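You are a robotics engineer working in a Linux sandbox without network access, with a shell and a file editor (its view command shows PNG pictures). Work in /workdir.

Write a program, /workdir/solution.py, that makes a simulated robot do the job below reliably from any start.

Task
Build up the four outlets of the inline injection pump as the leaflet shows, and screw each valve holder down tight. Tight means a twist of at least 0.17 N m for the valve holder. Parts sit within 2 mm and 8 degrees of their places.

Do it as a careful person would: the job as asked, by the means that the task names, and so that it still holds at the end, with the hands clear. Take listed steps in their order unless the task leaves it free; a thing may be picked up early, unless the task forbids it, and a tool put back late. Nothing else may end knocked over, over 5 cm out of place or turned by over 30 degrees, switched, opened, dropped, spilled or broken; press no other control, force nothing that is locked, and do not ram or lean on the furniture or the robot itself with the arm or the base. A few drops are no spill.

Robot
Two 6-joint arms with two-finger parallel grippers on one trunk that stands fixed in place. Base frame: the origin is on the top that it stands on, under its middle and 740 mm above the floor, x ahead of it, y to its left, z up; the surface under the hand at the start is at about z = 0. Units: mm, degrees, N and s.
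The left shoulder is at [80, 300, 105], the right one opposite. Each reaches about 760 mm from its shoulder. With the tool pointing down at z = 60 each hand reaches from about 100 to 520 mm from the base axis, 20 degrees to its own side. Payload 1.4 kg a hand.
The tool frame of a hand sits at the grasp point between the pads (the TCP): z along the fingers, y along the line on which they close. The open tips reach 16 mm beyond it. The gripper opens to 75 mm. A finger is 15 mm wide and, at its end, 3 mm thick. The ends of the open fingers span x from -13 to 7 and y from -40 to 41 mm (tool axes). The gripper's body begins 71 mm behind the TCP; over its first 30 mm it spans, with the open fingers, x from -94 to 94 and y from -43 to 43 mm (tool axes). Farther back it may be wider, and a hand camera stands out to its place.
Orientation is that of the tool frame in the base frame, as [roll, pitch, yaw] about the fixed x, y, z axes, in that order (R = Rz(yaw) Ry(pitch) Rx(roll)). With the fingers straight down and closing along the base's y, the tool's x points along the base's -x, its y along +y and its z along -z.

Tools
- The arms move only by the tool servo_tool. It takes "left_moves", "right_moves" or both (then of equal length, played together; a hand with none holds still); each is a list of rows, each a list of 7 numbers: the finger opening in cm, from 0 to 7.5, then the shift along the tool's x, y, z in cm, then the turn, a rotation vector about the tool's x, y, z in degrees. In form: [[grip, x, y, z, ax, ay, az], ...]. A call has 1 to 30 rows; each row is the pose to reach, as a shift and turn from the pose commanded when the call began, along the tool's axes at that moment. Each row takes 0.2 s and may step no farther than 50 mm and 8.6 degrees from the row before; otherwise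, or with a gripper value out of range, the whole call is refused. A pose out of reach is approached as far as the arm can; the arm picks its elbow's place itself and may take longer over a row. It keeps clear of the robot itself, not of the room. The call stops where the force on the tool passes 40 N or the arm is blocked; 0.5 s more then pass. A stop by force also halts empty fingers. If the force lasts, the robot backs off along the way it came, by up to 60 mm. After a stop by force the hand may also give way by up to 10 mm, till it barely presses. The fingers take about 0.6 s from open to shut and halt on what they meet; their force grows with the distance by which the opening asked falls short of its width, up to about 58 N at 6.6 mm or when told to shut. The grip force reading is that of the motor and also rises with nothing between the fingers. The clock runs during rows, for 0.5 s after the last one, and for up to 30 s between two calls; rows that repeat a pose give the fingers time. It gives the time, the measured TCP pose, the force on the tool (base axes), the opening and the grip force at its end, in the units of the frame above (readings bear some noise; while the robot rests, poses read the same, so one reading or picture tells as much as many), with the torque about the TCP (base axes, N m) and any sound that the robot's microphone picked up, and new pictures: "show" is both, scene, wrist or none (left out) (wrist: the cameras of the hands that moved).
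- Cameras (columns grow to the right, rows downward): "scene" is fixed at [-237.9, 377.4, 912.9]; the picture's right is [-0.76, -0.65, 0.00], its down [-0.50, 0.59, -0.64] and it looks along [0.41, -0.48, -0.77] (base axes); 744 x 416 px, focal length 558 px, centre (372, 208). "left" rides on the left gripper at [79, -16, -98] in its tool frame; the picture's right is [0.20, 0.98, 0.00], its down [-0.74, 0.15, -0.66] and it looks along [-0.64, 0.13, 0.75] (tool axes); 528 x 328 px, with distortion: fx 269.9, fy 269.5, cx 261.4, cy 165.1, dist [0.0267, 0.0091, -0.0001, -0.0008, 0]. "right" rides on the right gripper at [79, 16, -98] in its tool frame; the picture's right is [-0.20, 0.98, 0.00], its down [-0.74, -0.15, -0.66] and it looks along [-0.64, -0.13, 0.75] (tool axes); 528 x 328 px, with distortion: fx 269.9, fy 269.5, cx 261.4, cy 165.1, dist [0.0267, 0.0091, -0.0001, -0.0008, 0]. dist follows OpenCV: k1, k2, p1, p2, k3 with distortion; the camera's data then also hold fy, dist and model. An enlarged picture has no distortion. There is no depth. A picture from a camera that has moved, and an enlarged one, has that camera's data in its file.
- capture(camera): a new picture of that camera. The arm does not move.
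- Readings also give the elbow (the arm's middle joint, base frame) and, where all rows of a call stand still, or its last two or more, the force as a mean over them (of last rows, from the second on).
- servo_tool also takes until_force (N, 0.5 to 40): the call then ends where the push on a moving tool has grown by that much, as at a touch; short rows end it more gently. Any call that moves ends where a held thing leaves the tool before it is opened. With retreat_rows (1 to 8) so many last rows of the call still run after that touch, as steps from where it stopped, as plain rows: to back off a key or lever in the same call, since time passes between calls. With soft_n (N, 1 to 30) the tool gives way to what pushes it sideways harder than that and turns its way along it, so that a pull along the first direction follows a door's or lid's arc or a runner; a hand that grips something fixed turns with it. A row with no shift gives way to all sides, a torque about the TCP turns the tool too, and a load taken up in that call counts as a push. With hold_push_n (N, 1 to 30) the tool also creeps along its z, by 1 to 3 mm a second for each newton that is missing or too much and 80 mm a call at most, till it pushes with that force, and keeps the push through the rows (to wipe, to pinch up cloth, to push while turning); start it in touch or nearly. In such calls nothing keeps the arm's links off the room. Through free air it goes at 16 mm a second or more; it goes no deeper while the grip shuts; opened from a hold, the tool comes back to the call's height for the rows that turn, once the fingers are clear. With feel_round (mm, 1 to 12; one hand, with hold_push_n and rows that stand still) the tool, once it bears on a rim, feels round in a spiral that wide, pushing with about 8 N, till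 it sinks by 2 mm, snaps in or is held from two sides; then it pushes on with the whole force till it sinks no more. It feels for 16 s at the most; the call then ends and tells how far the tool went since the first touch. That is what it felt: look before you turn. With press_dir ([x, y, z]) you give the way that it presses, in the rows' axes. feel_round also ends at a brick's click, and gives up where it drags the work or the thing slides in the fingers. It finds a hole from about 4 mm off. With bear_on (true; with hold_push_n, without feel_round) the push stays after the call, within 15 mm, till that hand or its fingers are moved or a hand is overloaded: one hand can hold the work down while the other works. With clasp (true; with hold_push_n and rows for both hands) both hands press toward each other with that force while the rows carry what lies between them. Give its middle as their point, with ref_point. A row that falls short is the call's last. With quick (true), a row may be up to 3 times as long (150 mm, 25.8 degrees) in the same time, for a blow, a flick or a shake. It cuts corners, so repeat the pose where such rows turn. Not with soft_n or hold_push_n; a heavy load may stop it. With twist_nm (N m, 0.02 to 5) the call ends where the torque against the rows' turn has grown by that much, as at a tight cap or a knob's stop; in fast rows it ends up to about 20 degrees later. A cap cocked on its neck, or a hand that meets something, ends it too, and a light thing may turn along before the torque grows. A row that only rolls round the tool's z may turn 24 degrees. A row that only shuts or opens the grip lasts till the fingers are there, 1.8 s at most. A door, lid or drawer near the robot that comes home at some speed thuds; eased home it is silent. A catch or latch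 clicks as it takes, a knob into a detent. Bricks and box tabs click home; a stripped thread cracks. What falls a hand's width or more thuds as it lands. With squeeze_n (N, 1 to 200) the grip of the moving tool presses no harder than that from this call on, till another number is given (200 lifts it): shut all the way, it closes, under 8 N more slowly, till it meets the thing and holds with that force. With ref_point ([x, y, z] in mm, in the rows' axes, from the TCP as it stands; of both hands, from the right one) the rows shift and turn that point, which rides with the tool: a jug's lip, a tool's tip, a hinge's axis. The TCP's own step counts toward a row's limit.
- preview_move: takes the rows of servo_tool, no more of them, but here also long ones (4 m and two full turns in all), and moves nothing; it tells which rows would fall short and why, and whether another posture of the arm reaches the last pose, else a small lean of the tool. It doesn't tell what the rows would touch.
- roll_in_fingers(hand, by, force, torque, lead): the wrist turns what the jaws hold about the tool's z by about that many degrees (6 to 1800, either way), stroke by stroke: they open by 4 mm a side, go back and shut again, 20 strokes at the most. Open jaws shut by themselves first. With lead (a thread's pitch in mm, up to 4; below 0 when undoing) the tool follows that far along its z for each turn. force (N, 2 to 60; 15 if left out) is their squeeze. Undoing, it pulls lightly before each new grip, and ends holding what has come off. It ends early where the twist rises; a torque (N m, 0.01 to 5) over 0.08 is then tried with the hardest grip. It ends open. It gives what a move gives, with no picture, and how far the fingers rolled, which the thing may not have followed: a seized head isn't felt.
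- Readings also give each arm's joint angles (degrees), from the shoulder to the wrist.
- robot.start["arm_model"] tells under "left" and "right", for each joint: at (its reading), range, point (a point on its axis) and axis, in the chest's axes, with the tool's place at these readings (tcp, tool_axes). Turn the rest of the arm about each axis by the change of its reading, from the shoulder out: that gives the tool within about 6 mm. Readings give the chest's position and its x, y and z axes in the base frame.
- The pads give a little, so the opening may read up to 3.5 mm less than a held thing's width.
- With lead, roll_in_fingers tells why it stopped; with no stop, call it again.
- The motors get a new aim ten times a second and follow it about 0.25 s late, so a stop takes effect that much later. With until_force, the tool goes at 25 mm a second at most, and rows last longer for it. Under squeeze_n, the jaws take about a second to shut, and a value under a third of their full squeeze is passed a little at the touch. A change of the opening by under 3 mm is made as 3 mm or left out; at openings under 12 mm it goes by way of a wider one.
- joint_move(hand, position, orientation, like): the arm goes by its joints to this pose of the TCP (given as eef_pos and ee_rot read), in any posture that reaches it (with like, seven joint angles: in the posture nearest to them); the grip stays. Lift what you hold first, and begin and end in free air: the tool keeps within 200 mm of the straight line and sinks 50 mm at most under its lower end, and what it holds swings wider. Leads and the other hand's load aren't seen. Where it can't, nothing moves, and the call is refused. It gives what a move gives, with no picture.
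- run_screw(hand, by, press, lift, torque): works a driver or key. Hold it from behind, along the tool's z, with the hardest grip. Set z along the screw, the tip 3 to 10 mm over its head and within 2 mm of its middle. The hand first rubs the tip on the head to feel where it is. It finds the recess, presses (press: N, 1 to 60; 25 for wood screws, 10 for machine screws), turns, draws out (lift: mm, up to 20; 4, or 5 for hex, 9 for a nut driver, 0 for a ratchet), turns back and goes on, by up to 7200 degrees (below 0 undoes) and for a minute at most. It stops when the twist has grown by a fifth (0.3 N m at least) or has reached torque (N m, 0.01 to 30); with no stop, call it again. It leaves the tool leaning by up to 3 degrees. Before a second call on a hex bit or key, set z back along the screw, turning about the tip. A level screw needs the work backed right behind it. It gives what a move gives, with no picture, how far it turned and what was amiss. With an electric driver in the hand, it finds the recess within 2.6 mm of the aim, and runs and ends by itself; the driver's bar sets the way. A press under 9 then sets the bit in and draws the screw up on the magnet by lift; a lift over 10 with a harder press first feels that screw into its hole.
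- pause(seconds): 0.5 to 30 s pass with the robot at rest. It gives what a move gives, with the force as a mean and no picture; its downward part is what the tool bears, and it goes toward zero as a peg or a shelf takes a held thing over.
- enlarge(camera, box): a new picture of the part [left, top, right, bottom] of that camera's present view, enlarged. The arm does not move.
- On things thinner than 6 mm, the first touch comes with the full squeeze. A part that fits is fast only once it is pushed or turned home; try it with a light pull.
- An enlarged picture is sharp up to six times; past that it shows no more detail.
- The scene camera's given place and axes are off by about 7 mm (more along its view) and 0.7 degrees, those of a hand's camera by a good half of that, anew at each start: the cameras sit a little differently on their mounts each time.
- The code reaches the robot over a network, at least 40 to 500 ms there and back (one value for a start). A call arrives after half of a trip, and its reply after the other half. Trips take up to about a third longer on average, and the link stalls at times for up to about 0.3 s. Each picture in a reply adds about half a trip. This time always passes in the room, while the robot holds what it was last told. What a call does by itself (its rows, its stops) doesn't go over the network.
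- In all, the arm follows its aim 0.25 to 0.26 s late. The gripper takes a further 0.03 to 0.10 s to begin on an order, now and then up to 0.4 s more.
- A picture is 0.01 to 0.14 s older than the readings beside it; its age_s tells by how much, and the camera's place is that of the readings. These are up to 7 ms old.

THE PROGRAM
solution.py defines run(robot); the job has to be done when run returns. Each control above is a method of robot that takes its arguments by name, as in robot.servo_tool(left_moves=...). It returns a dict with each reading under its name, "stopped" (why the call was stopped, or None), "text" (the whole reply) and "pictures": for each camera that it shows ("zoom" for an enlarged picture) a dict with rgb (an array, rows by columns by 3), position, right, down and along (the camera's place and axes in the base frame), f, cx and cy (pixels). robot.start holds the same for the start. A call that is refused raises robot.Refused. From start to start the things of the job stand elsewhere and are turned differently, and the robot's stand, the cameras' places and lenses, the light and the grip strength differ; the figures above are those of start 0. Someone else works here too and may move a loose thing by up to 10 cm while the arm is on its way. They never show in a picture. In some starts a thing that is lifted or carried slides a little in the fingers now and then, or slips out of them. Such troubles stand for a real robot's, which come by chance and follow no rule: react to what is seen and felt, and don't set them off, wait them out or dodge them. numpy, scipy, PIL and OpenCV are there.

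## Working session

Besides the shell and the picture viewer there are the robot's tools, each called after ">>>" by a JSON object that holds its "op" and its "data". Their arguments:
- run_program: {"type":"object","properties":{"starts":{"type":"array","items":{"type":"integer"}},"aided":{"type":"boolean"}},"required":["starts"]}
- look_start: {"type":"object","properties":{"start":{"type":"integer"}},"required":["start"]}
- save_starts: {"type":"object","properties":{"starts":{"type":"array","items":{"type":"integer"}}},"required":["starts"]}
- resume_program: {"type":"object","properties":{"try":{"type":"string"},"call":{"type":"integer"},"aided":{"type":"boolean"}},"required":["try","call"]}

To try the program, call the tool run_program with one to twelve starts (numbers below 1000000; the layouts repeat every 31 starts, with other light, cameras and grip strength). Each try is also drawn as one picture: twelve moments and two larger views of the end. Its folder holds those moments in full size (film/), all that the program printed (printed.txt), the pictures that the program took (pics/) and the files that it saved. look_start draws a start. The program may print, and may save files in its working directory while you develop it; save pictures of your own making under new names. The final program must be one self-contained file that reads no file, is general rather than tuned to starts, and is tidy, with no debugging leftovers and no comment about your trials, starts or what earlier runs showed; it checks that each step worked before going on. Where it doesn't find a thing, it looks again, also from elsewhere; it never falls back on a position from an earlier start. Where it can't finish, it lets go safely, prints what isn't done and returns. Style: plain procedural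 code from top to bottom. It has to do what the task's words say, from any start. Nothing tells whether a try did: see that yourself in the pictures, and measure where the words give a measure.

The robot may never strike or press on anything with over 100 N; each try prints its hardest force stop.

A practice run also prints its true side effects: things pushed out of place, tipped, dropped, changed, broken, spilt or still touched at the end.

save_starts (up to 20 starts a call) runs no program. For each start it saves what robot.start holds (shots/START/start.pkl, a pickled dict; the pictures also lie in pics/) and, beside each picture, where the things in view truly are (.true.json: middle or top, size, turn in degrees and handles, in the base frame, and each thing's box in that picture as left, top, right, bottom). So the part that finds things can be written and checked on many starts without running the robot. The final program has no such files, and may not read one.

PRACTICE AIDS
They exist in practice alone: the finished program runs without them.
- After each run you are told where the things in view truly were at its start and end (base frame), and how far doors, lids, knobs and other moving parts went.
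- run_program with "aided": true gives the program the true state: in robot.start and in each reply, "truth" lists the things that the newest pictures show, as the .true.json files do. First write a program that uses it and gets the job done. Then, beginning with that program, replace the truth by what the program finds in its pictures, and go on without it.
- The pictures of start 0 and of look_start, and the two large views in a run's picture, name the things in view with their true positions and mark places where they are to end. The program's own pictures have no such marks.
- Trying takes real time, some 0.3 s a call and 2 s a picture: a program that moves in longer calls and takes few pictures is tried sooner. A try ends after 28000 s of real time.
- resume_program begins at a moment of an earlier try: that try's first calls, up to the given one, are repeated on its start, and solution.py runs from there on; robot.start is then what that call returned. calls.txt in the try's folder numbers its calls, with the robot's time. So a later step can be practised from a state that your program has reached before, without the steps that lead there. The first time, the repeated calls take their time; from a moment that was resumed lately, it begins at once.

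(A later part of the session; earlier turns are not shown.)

>>> {"op": "run_program", "data": {"starts": [16,17,18,19], "aided": false}}

```text
start 16: the program ran to its end; ended at 2621 s after 1343 calls; force stops 0; side effects: none; picture: runs/052_start16/film.png
truly, at the start (base frame, mm): pump barrel middle [267.0, -218.0, 36.0], turned -83.0 degrees; delivery valve middle [274.0, -274.0, 23.0], turned -83.0 degrees; copper washer middle [281.0, -325.0, 21.0], turned -83.0 degrees; pump barrel middle [312.0, -213.0, 36.0], turned -83.0 degrees; delivery valve middle [319.0, -268.0, 23.0], turned -83.0 degrees; copper washer middle [325.0, -320.0, 21.0], turned -83.0 degrees; valve spring middle [332.0, -369.0, 22.0], turned -83.0 degrees; pump barrel middle [357.0, -207.0, 36.0], turned -83.0 degrees; delivery valve middle [364.0, -263.0, 23.0], turned -83.0 degrees; copper washer middle [370.0, -314.0, 21.0], turned -83.0 degrees; valve spring middle [376.0, -364.0, 22.0], turned -83.0 degrees; pump barrel middle [401.0, -201.0, 36.0], turned -83.0 degrees; delivery valve middle [408.0, -257.0, 23.0], turned -83.0 degrees; copper washer middle [415.0, -309.0, 21.0], turned -83.0 degrees; valve spring middle [421.0, -358.0, 22.0], turned -83.0 degrees; valve holder middle [156.0, -446.0, 24.0], turned -98.0 degrees
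truly, at the end (base frame, mm): valve holder middle [275.0, -615.0, 142.0], turned -94.0 degrees; valve holder middle [275.0, -565.0, 142.0], turned -40.0 degrees; valve holder middle [275.0, -515.0, 142.0], turned -34.0 degrees; valve holder middle [275.0, -465.0, 142.0], turned -99.0 degrees; filter lid middle [325.0, 190.0, 29.0], turned -90.0 degrees; parts board middle [344.0, -287.0, 22.0], turned -83.0 degrees; yellow filter element middle [225.0, 190.0, 25.0], turned -90.0 degrees; element spring middle [180.0, 125.0, 8.0], turned -90.0 degrees; fuel filter leaflet middle [594.0, 60.0, 133.0], turned -90.0 degrees; scrap tray middle [265.0, -70.0, 15.0], turned -90.0 degrees; nylon sealing washer middle [180.0, 75.0, 4.0], turned -90.0 degrees; injection pump leaflet middle [588.0, -462.0, 133.0], turned -90.0 degrees; wing nut middle [180.0, 10.0, 10.0], turned -90.0 degrees
Trouble: a valve holder has slipped out of the fingers.
Trouble: there is no free way.

start 17: the program ran to its end; ended at 2083 s after 1245 calls; force stops 0; side effects: none; picture: runs/052_start17/film.png
truly, at the start (base frame, mm): pump barrel middle [214.0, -170.0, 36.0], turned -77.0 degrees; delivery valve middle [227.0, -225.0, 23.0], turned -77.0 degrees; pump barrel middle [257.0, -160.0, 36.0], turned -77.0 degrees; delivery valve middle [270.0, -214.0, 23.0], turned -77.0 degrees; pump barrel middle [301.0, -149.0, 36.0], turned -77.0 degrees; delivery valve middle [314.0, -204.0, 23.0], turned -77.0 degrees; copper washer middle [326.0, -254.0, 21.0], turned -77.0 degrees; valve spring middle [338.0, -303.0, 22.0], turned -77.0 degrees; pump barrel middle [345.0, -139.0, 36.0], turned -77.0 degrees; delivery valve middle [358.0, -193.0, 23.0],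 turned -77.0 degrees; copper washer middle [370.0, -244.0, 21.0], turned -77.0 degrees; valve spring middle [381.0, -293.0, 22.0], turned -77.0 degrees; valve holder middle [62.0, -495.0, 24.0], turned -77.0 degrees; valve holder middle [111.0, -450.0, 24.0], turned -68.0 degrees; valve holder middle [120.0, -515.0, 24.0], turned -104.0 degrees; valve holder middle [97.0, -598.0, 24.0], turned -102.0 degrees
truly, at the end (base frame, mm): valve holder middle [225.0, -515.0, 142.0], turned -33.0 degrees; valve holder middle [225.0, -565.0, 142.0], turned -98.0 degrees; valve holder middle [225.0, -465.0, 142.0], turned -35.0 degrees; valve holder middle [225.0, -415.0, 142.0], turned -15.0 degrees; filter lid middle [275.0, 240.0, 29.0], turned -90.0 degrees; parts board middle [297.0, -230.0, 22.0], turned -77.0 degrees; fuel filter leaflet middle [544.0, 110.0, 133.0], turned -90.0 degrees; yellow filter element middle [175.0, 240.0, 25.0], turned -90.0 degrees; injection pump leaflet middle [541.0, -376.0, 133.0], turned -86.0 degrees; element spring middle [130.0, 175.0, 8.0], turned -90.0 degrees; nylon sealing washer middle [130.0, 125.0, 4.0], turned -90.0 degrees; scrap tray middle [215.0, -20.0, 15.0], turned -90.0 degrees; wing nut middle [130.0, 60.0, 10.0], turned -90.0 degrees

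start 18: the program ran to its end; ended at 2460 s after 1215 calls; force stops 0; side effects: none; picture: runs/052_start18/film.png
truly, at the start (base frame, mm): pump barrel middle [217.0, -183.0, 36.0], turned -105.0 degrees; delivery valve middle [203.0, -238.0, 23.0], turned -105.0 degrees; copper washer middle [189.0, -288.0, 21.0], turned -105.0 degrees; valve spring middle [176.0, -336.0, 22.0], turned -105.0 degrees; pump barrel middle [261.0, -195.0, 36.0], turned -105.0 degrees; delivery valve middle [246.0, -249.0, 23.0], turned -105.0 degrees; copper washer middle [233.0, -299.0, 21.0], turned -105.0 degrees; valve spring middle [220.0, -348.0, 22.0], turned -105.0 degrees; pump barrel middle [304.0, -207.0, 36.0], turned -105.0 degrees; delivery valve middle [290.0, -261.0, 23.0], turned -105.0 degrees; copper washer middle [276.0, -311.0, 21.0], turned -105.0 degrees; pump barrel middle [348.0, -218.0, 36.0], turned -105.0 degrees; delivery valve middle [333.0, -272.0, 23.0], turned -105.0 degrees; valve holder middle [148.0, -451.0, 24.0], turned -72.0 degrees; valve holder middle [148.0, -517.0, 24.0], turned -92.0 degrees; valve holder middle [148.0, -582.0, 24.0], turned -72.0 degrees
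truly, at the end (base frame, mm): valve holder middle [275.0, -615.0, 142.0], turned 13.0 degrees; valve holder middle [275.0, -565.0, 142.0], turned -69.0 degrees; valve holder middle [275.0, -515.0, 142.0], turned -4.0 degrees; valve holder middle [275.0, -465.0, 142.0], turned -68.0 degrees; filter lid middle [325.0, 190.0, 29.0], turned -90.0 degrees; parts board middle [262.0, -276.0, 22.0], turned -105.0 degrees; yellow filter element middle [225.0, 190.0, 25.0], turned -90.0 degrees; element spring middle [180.0, 125.0, 8.0], turned -90.0 degrees; fuel filter leaflet middle [594.0, 60.0, 133.0], turned -90.0 degrees; scrap tray middle [265.0, -70.0, 15.0], turned -90.0 degrees; nylon sealing washer middle [180.0, 75.0, 4.0], turned -90.0 degrees; injection pump leaflet middle [570.0, -465.0, 133.0], turned -84.0 degrees; wing nut middle [180.0, 10.0, 10.0], turned -90.0 degrees

start 19: the program ran to its end; ended at 2127 s after 1093 calls; force stops 0; side effects: none; picture: runs/052_start19/film.png
truly, at the start (base frame, mm): pump barrel middle [245.0, -207.0, 36.0], turned -76.0 degrees; delivery valve middle [259.0, -261.0, 23.0], turned -76.0 degrees; pump barrel middle [289.0, -196.0, 36.0], turned -76.0 degrees; delivery valve middle [303.0, -250.0, 23.0], turned -76.0 degrees; copper washer middle [316.0, -300.0, 21.0], turned -76.0 degrees; valve spring middle [328.0, -349.0, 22.0], turned -76.0 degrees; pump barrel middle [332.0, -185.0, 36.0], turned -76.0 degrees; delivery valve middle [346.0, -239.0, 23.0], turned -76.0 degrees; copper washer middle [359.0, -289.0, 21.0], turned -76.0 degrees; valve spring middle [372.0, -337.0, 22.0], turned -76.0 degrees; pump barrel middle [376.0, -173.0, 36.0], turned -76.0 degrees; delivery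 valve middle [390.0, -227.0, 23.0], turned -76.0 degrees; copper washer middle [403.0, -278.0, 21.0], turned -76.0 degrees; valve spring middle [415.0, -326.0, 22.0], turned -76.0 degrees; valve holder middle [137.0, -528.0, 24.0], turned -118.0 degrees; valve holder middle [190.0, -498.0, 24.0], turned -92.0 degrees
truly, at the end (base frame, mm): valve holder middle [275.0, -565.0, 142.0], turned -69.0 degrees; valve holder middle [275.0, -615.0, 142.0], turned -45.0 degrees; valve holder middle [275.0, -515.0, 142.0], turned -71.0 degrees; valve holder middle [275.0, -465.0, 142.0], turned -67.0 degrees; filter lid middle [325.0, 190.0, 29.0], turned -90.0 degrees; parts board middle [330.0, -266.0, 22.0], turned -76.0 degrees; fuel filter leaflet middle [594.0, 60.0, 133.0], turned -90.0 degrees; scrap tray middle [265.0, -70.0, 15.0], turned -90.0 degrees; injection pump leaflet middle [580.0, -488.0, 133.0], turned -90.0 degrees
```

```bash
cd /workdir; cp solution.py old/solution_052.py; ls runs/052_start16 runs/052_start16/film; ls runs/052_start16/pics | wc -l; for s in 16 17 18 19; do cat runs/052_start$s/printed.txt; tail -2 runs/052_start$s/calls.txt; done; df -h . | tail -1
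```

```text
runs/052_start16:
calls.txt
film
film.png
pics
printed.txt
solution.py

runs/052_start16/film:
00_0s.png
01_69s.png
02_136s.png
03_259s.png
04_401s.png
05_618s.png
06_893s.png
07_1101s.png
08_1355s.png
09_1763s.png
10_2172s.png
11_2621s.png
982
Trouble: a valve holder has slipped out of the fingers.
Trouble: there is no free way.
1342 2619.3 s servo_tool
1343 2621.3 s servo_tool
1244 2081.2 s servo_tool
1245 2083.0 s servo_tool
1214 2458.2 s servo_tool
1215 2460.3 s servo_tool
1092 2125.2 s servo_tool
1093 2127.2 s servo_tool
/dev/vda        252G   44G   39G  54% /
```

View /workdir/runs/052_start16/film.png

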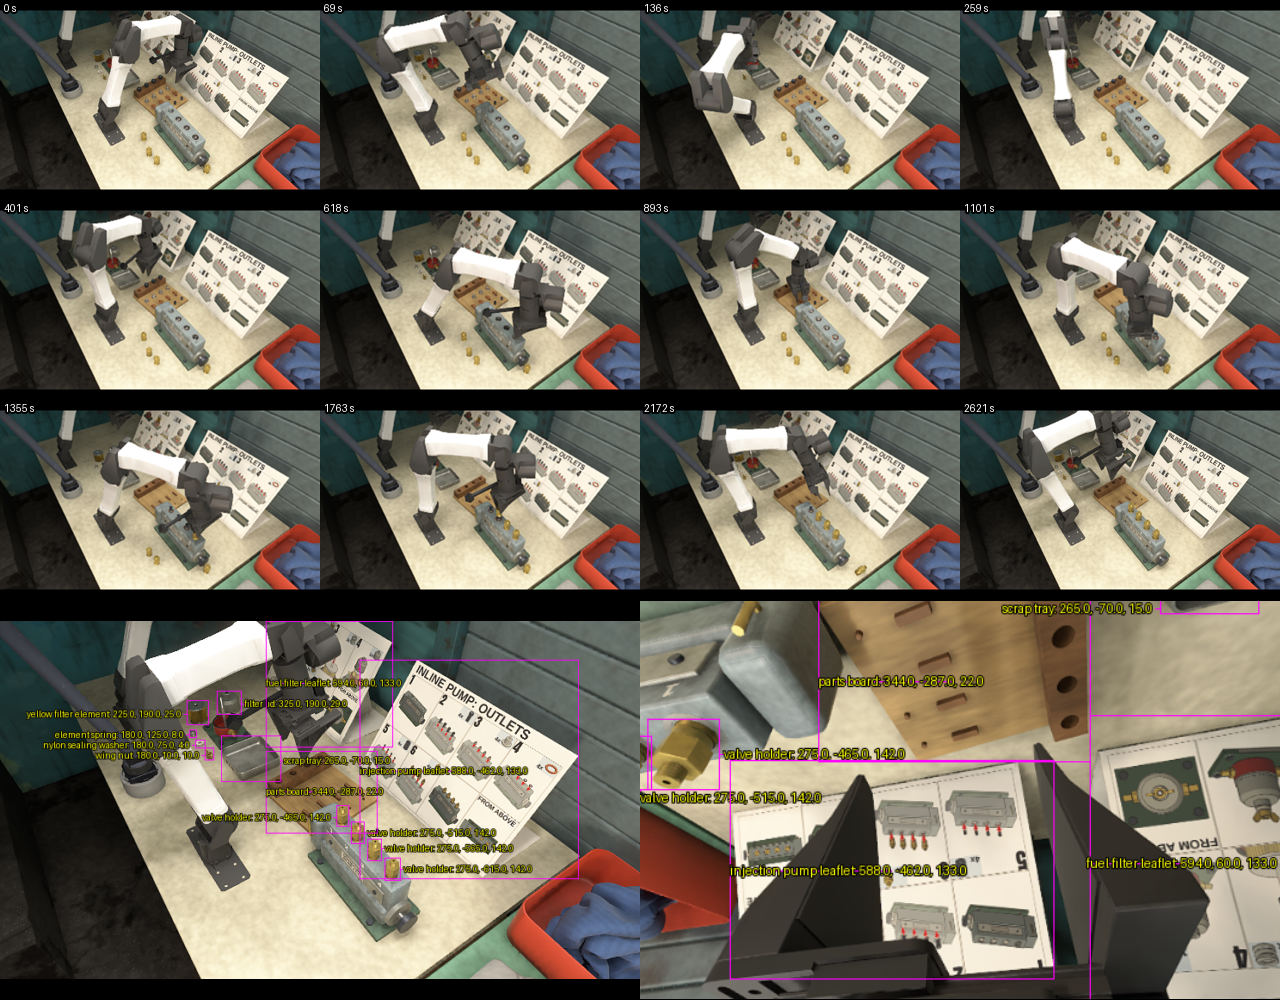

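View /workdir/runs/052_start17/film.png

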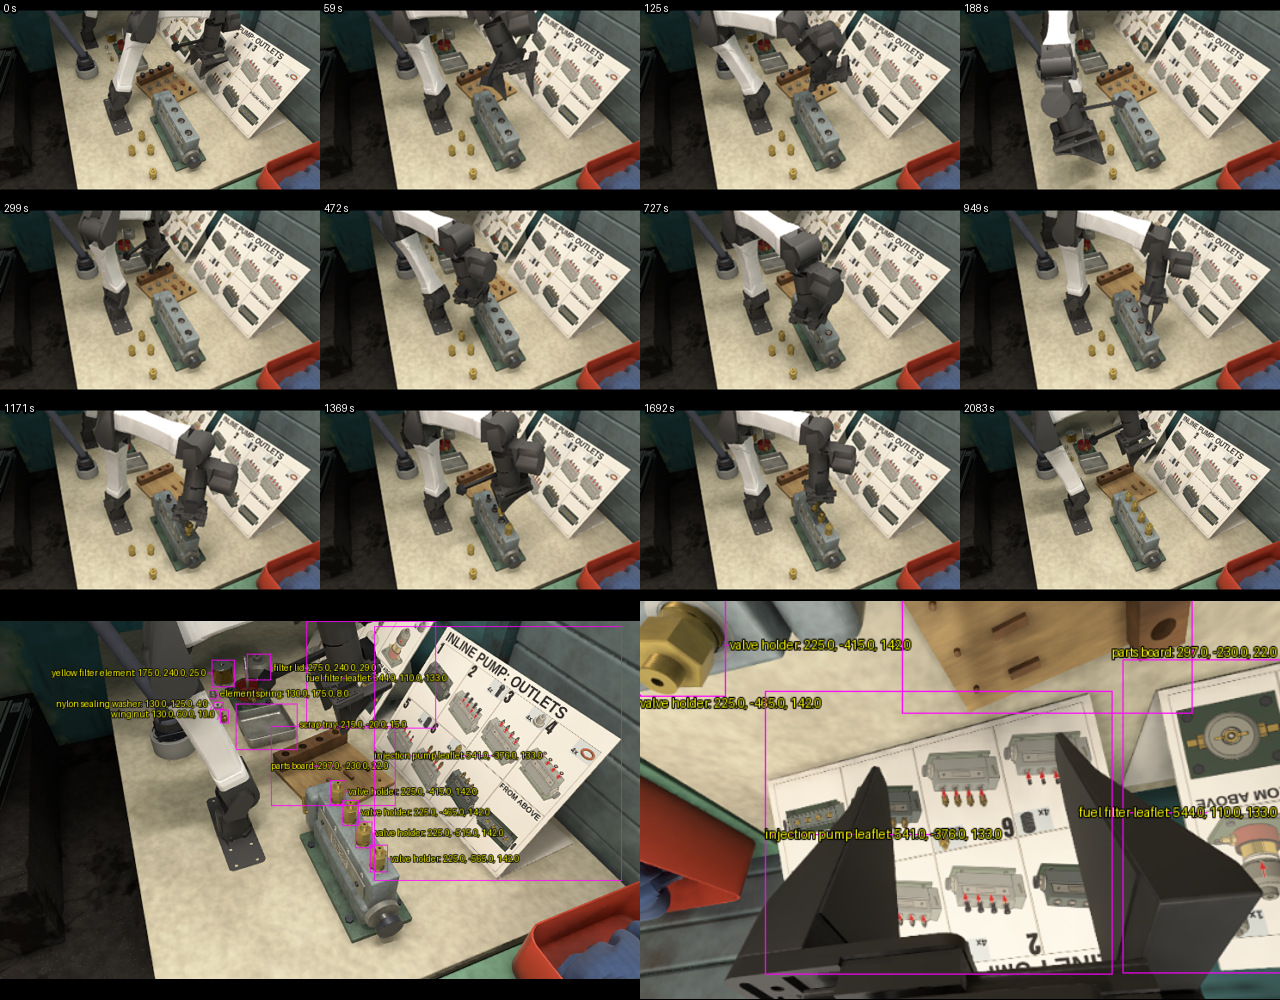

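View /workdir/runs/052_start18/film.png

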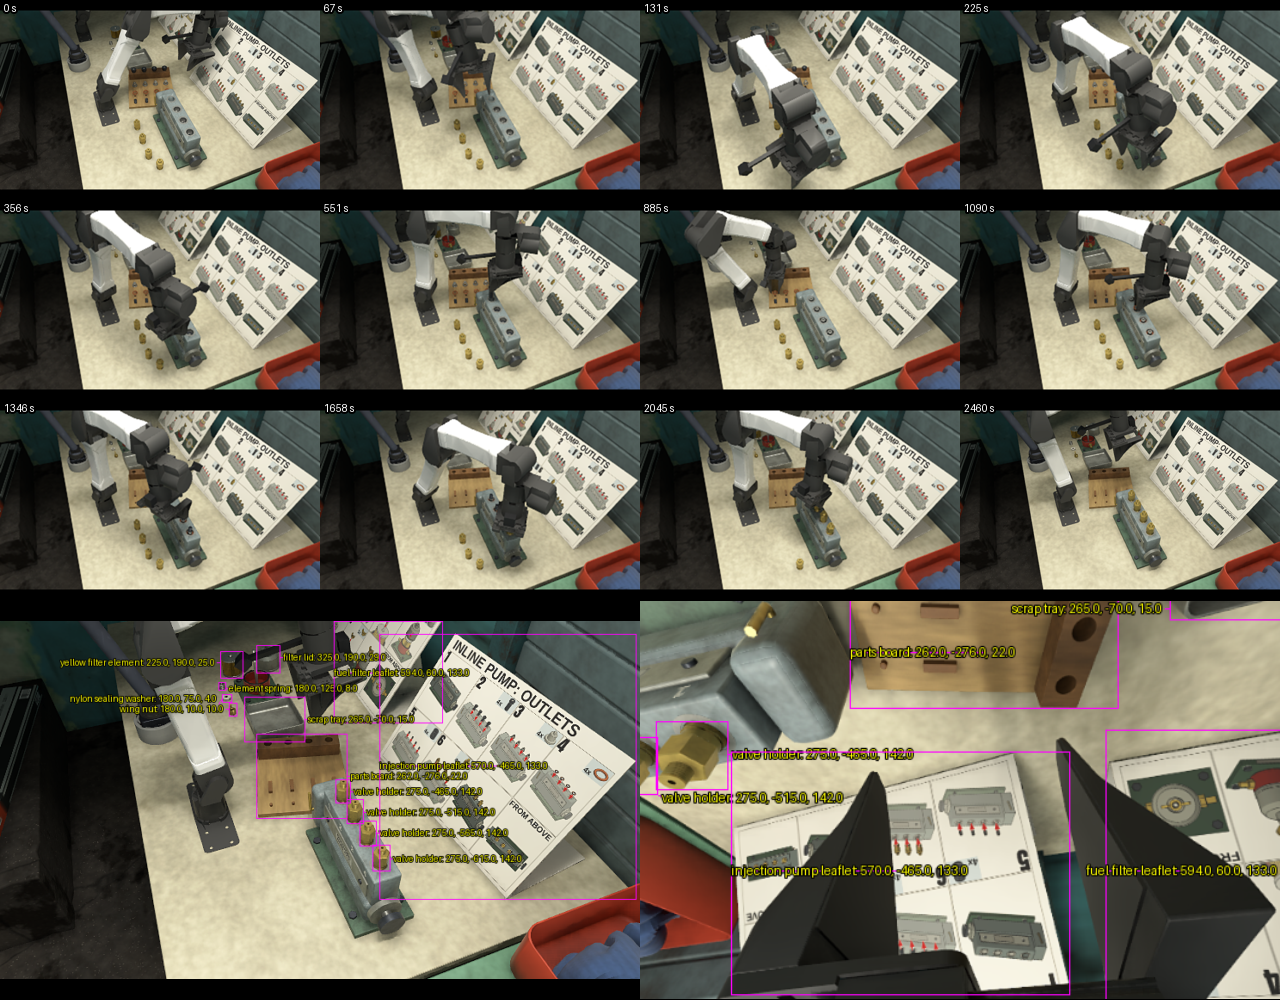

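View /workdir/runs/052_start19/film.png

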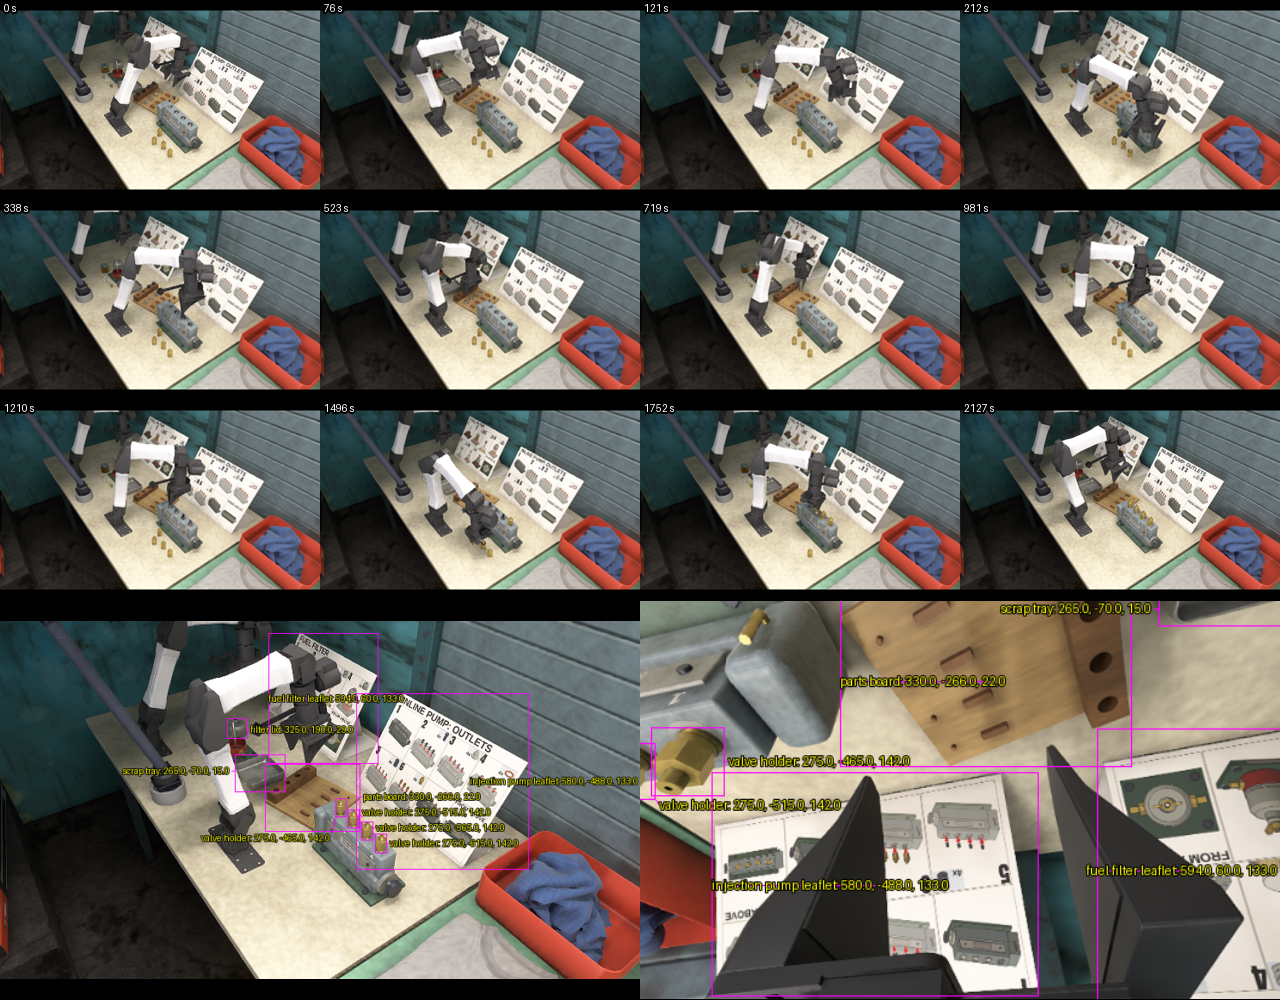

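```bash
cd /workdir; cmp solution.py runs/052_start19/solution.py && echo "solution.py is the file that ran"; grep -n "print(" solution.py; grep -n -i "trial\|debug\|start [0-9]\|run 0\|^class " solution.py; for d in runs/050_start*; do echo "== $d"; grep -i "trouble\|not done\|stopped" $d/printed.txt; done
```

```text
solution.py is the file that ran
2098:            print(f'Trouble: {trouble}.')
2114:        print(f'Stopped: {trouble}.')
2129:            print(f'Not done: outlet {i + 1} lacks its {", ".join(lacking)}.')
2131:            print(f'Not done: the valve holder of outlet {i + 1} is not tight.')
== runs/050_start33
== runs/050_start34
== runs/050_start35
100 Trouble: a pump barrel has slipped out of the fingers.
== runs/050_start40
== runs/050_start41
1044 Trouble: a valve holder has slipped out of the fingers.
== runs/050_start43
== runs/050_start44
== runs/050_start46
219 Trouble: a pump barrel has slipped out of the fingers.
429 Trouble: a delivery valve is not where it was.
1301 Trouble: a valve holder has slipped out of the fingers.
```

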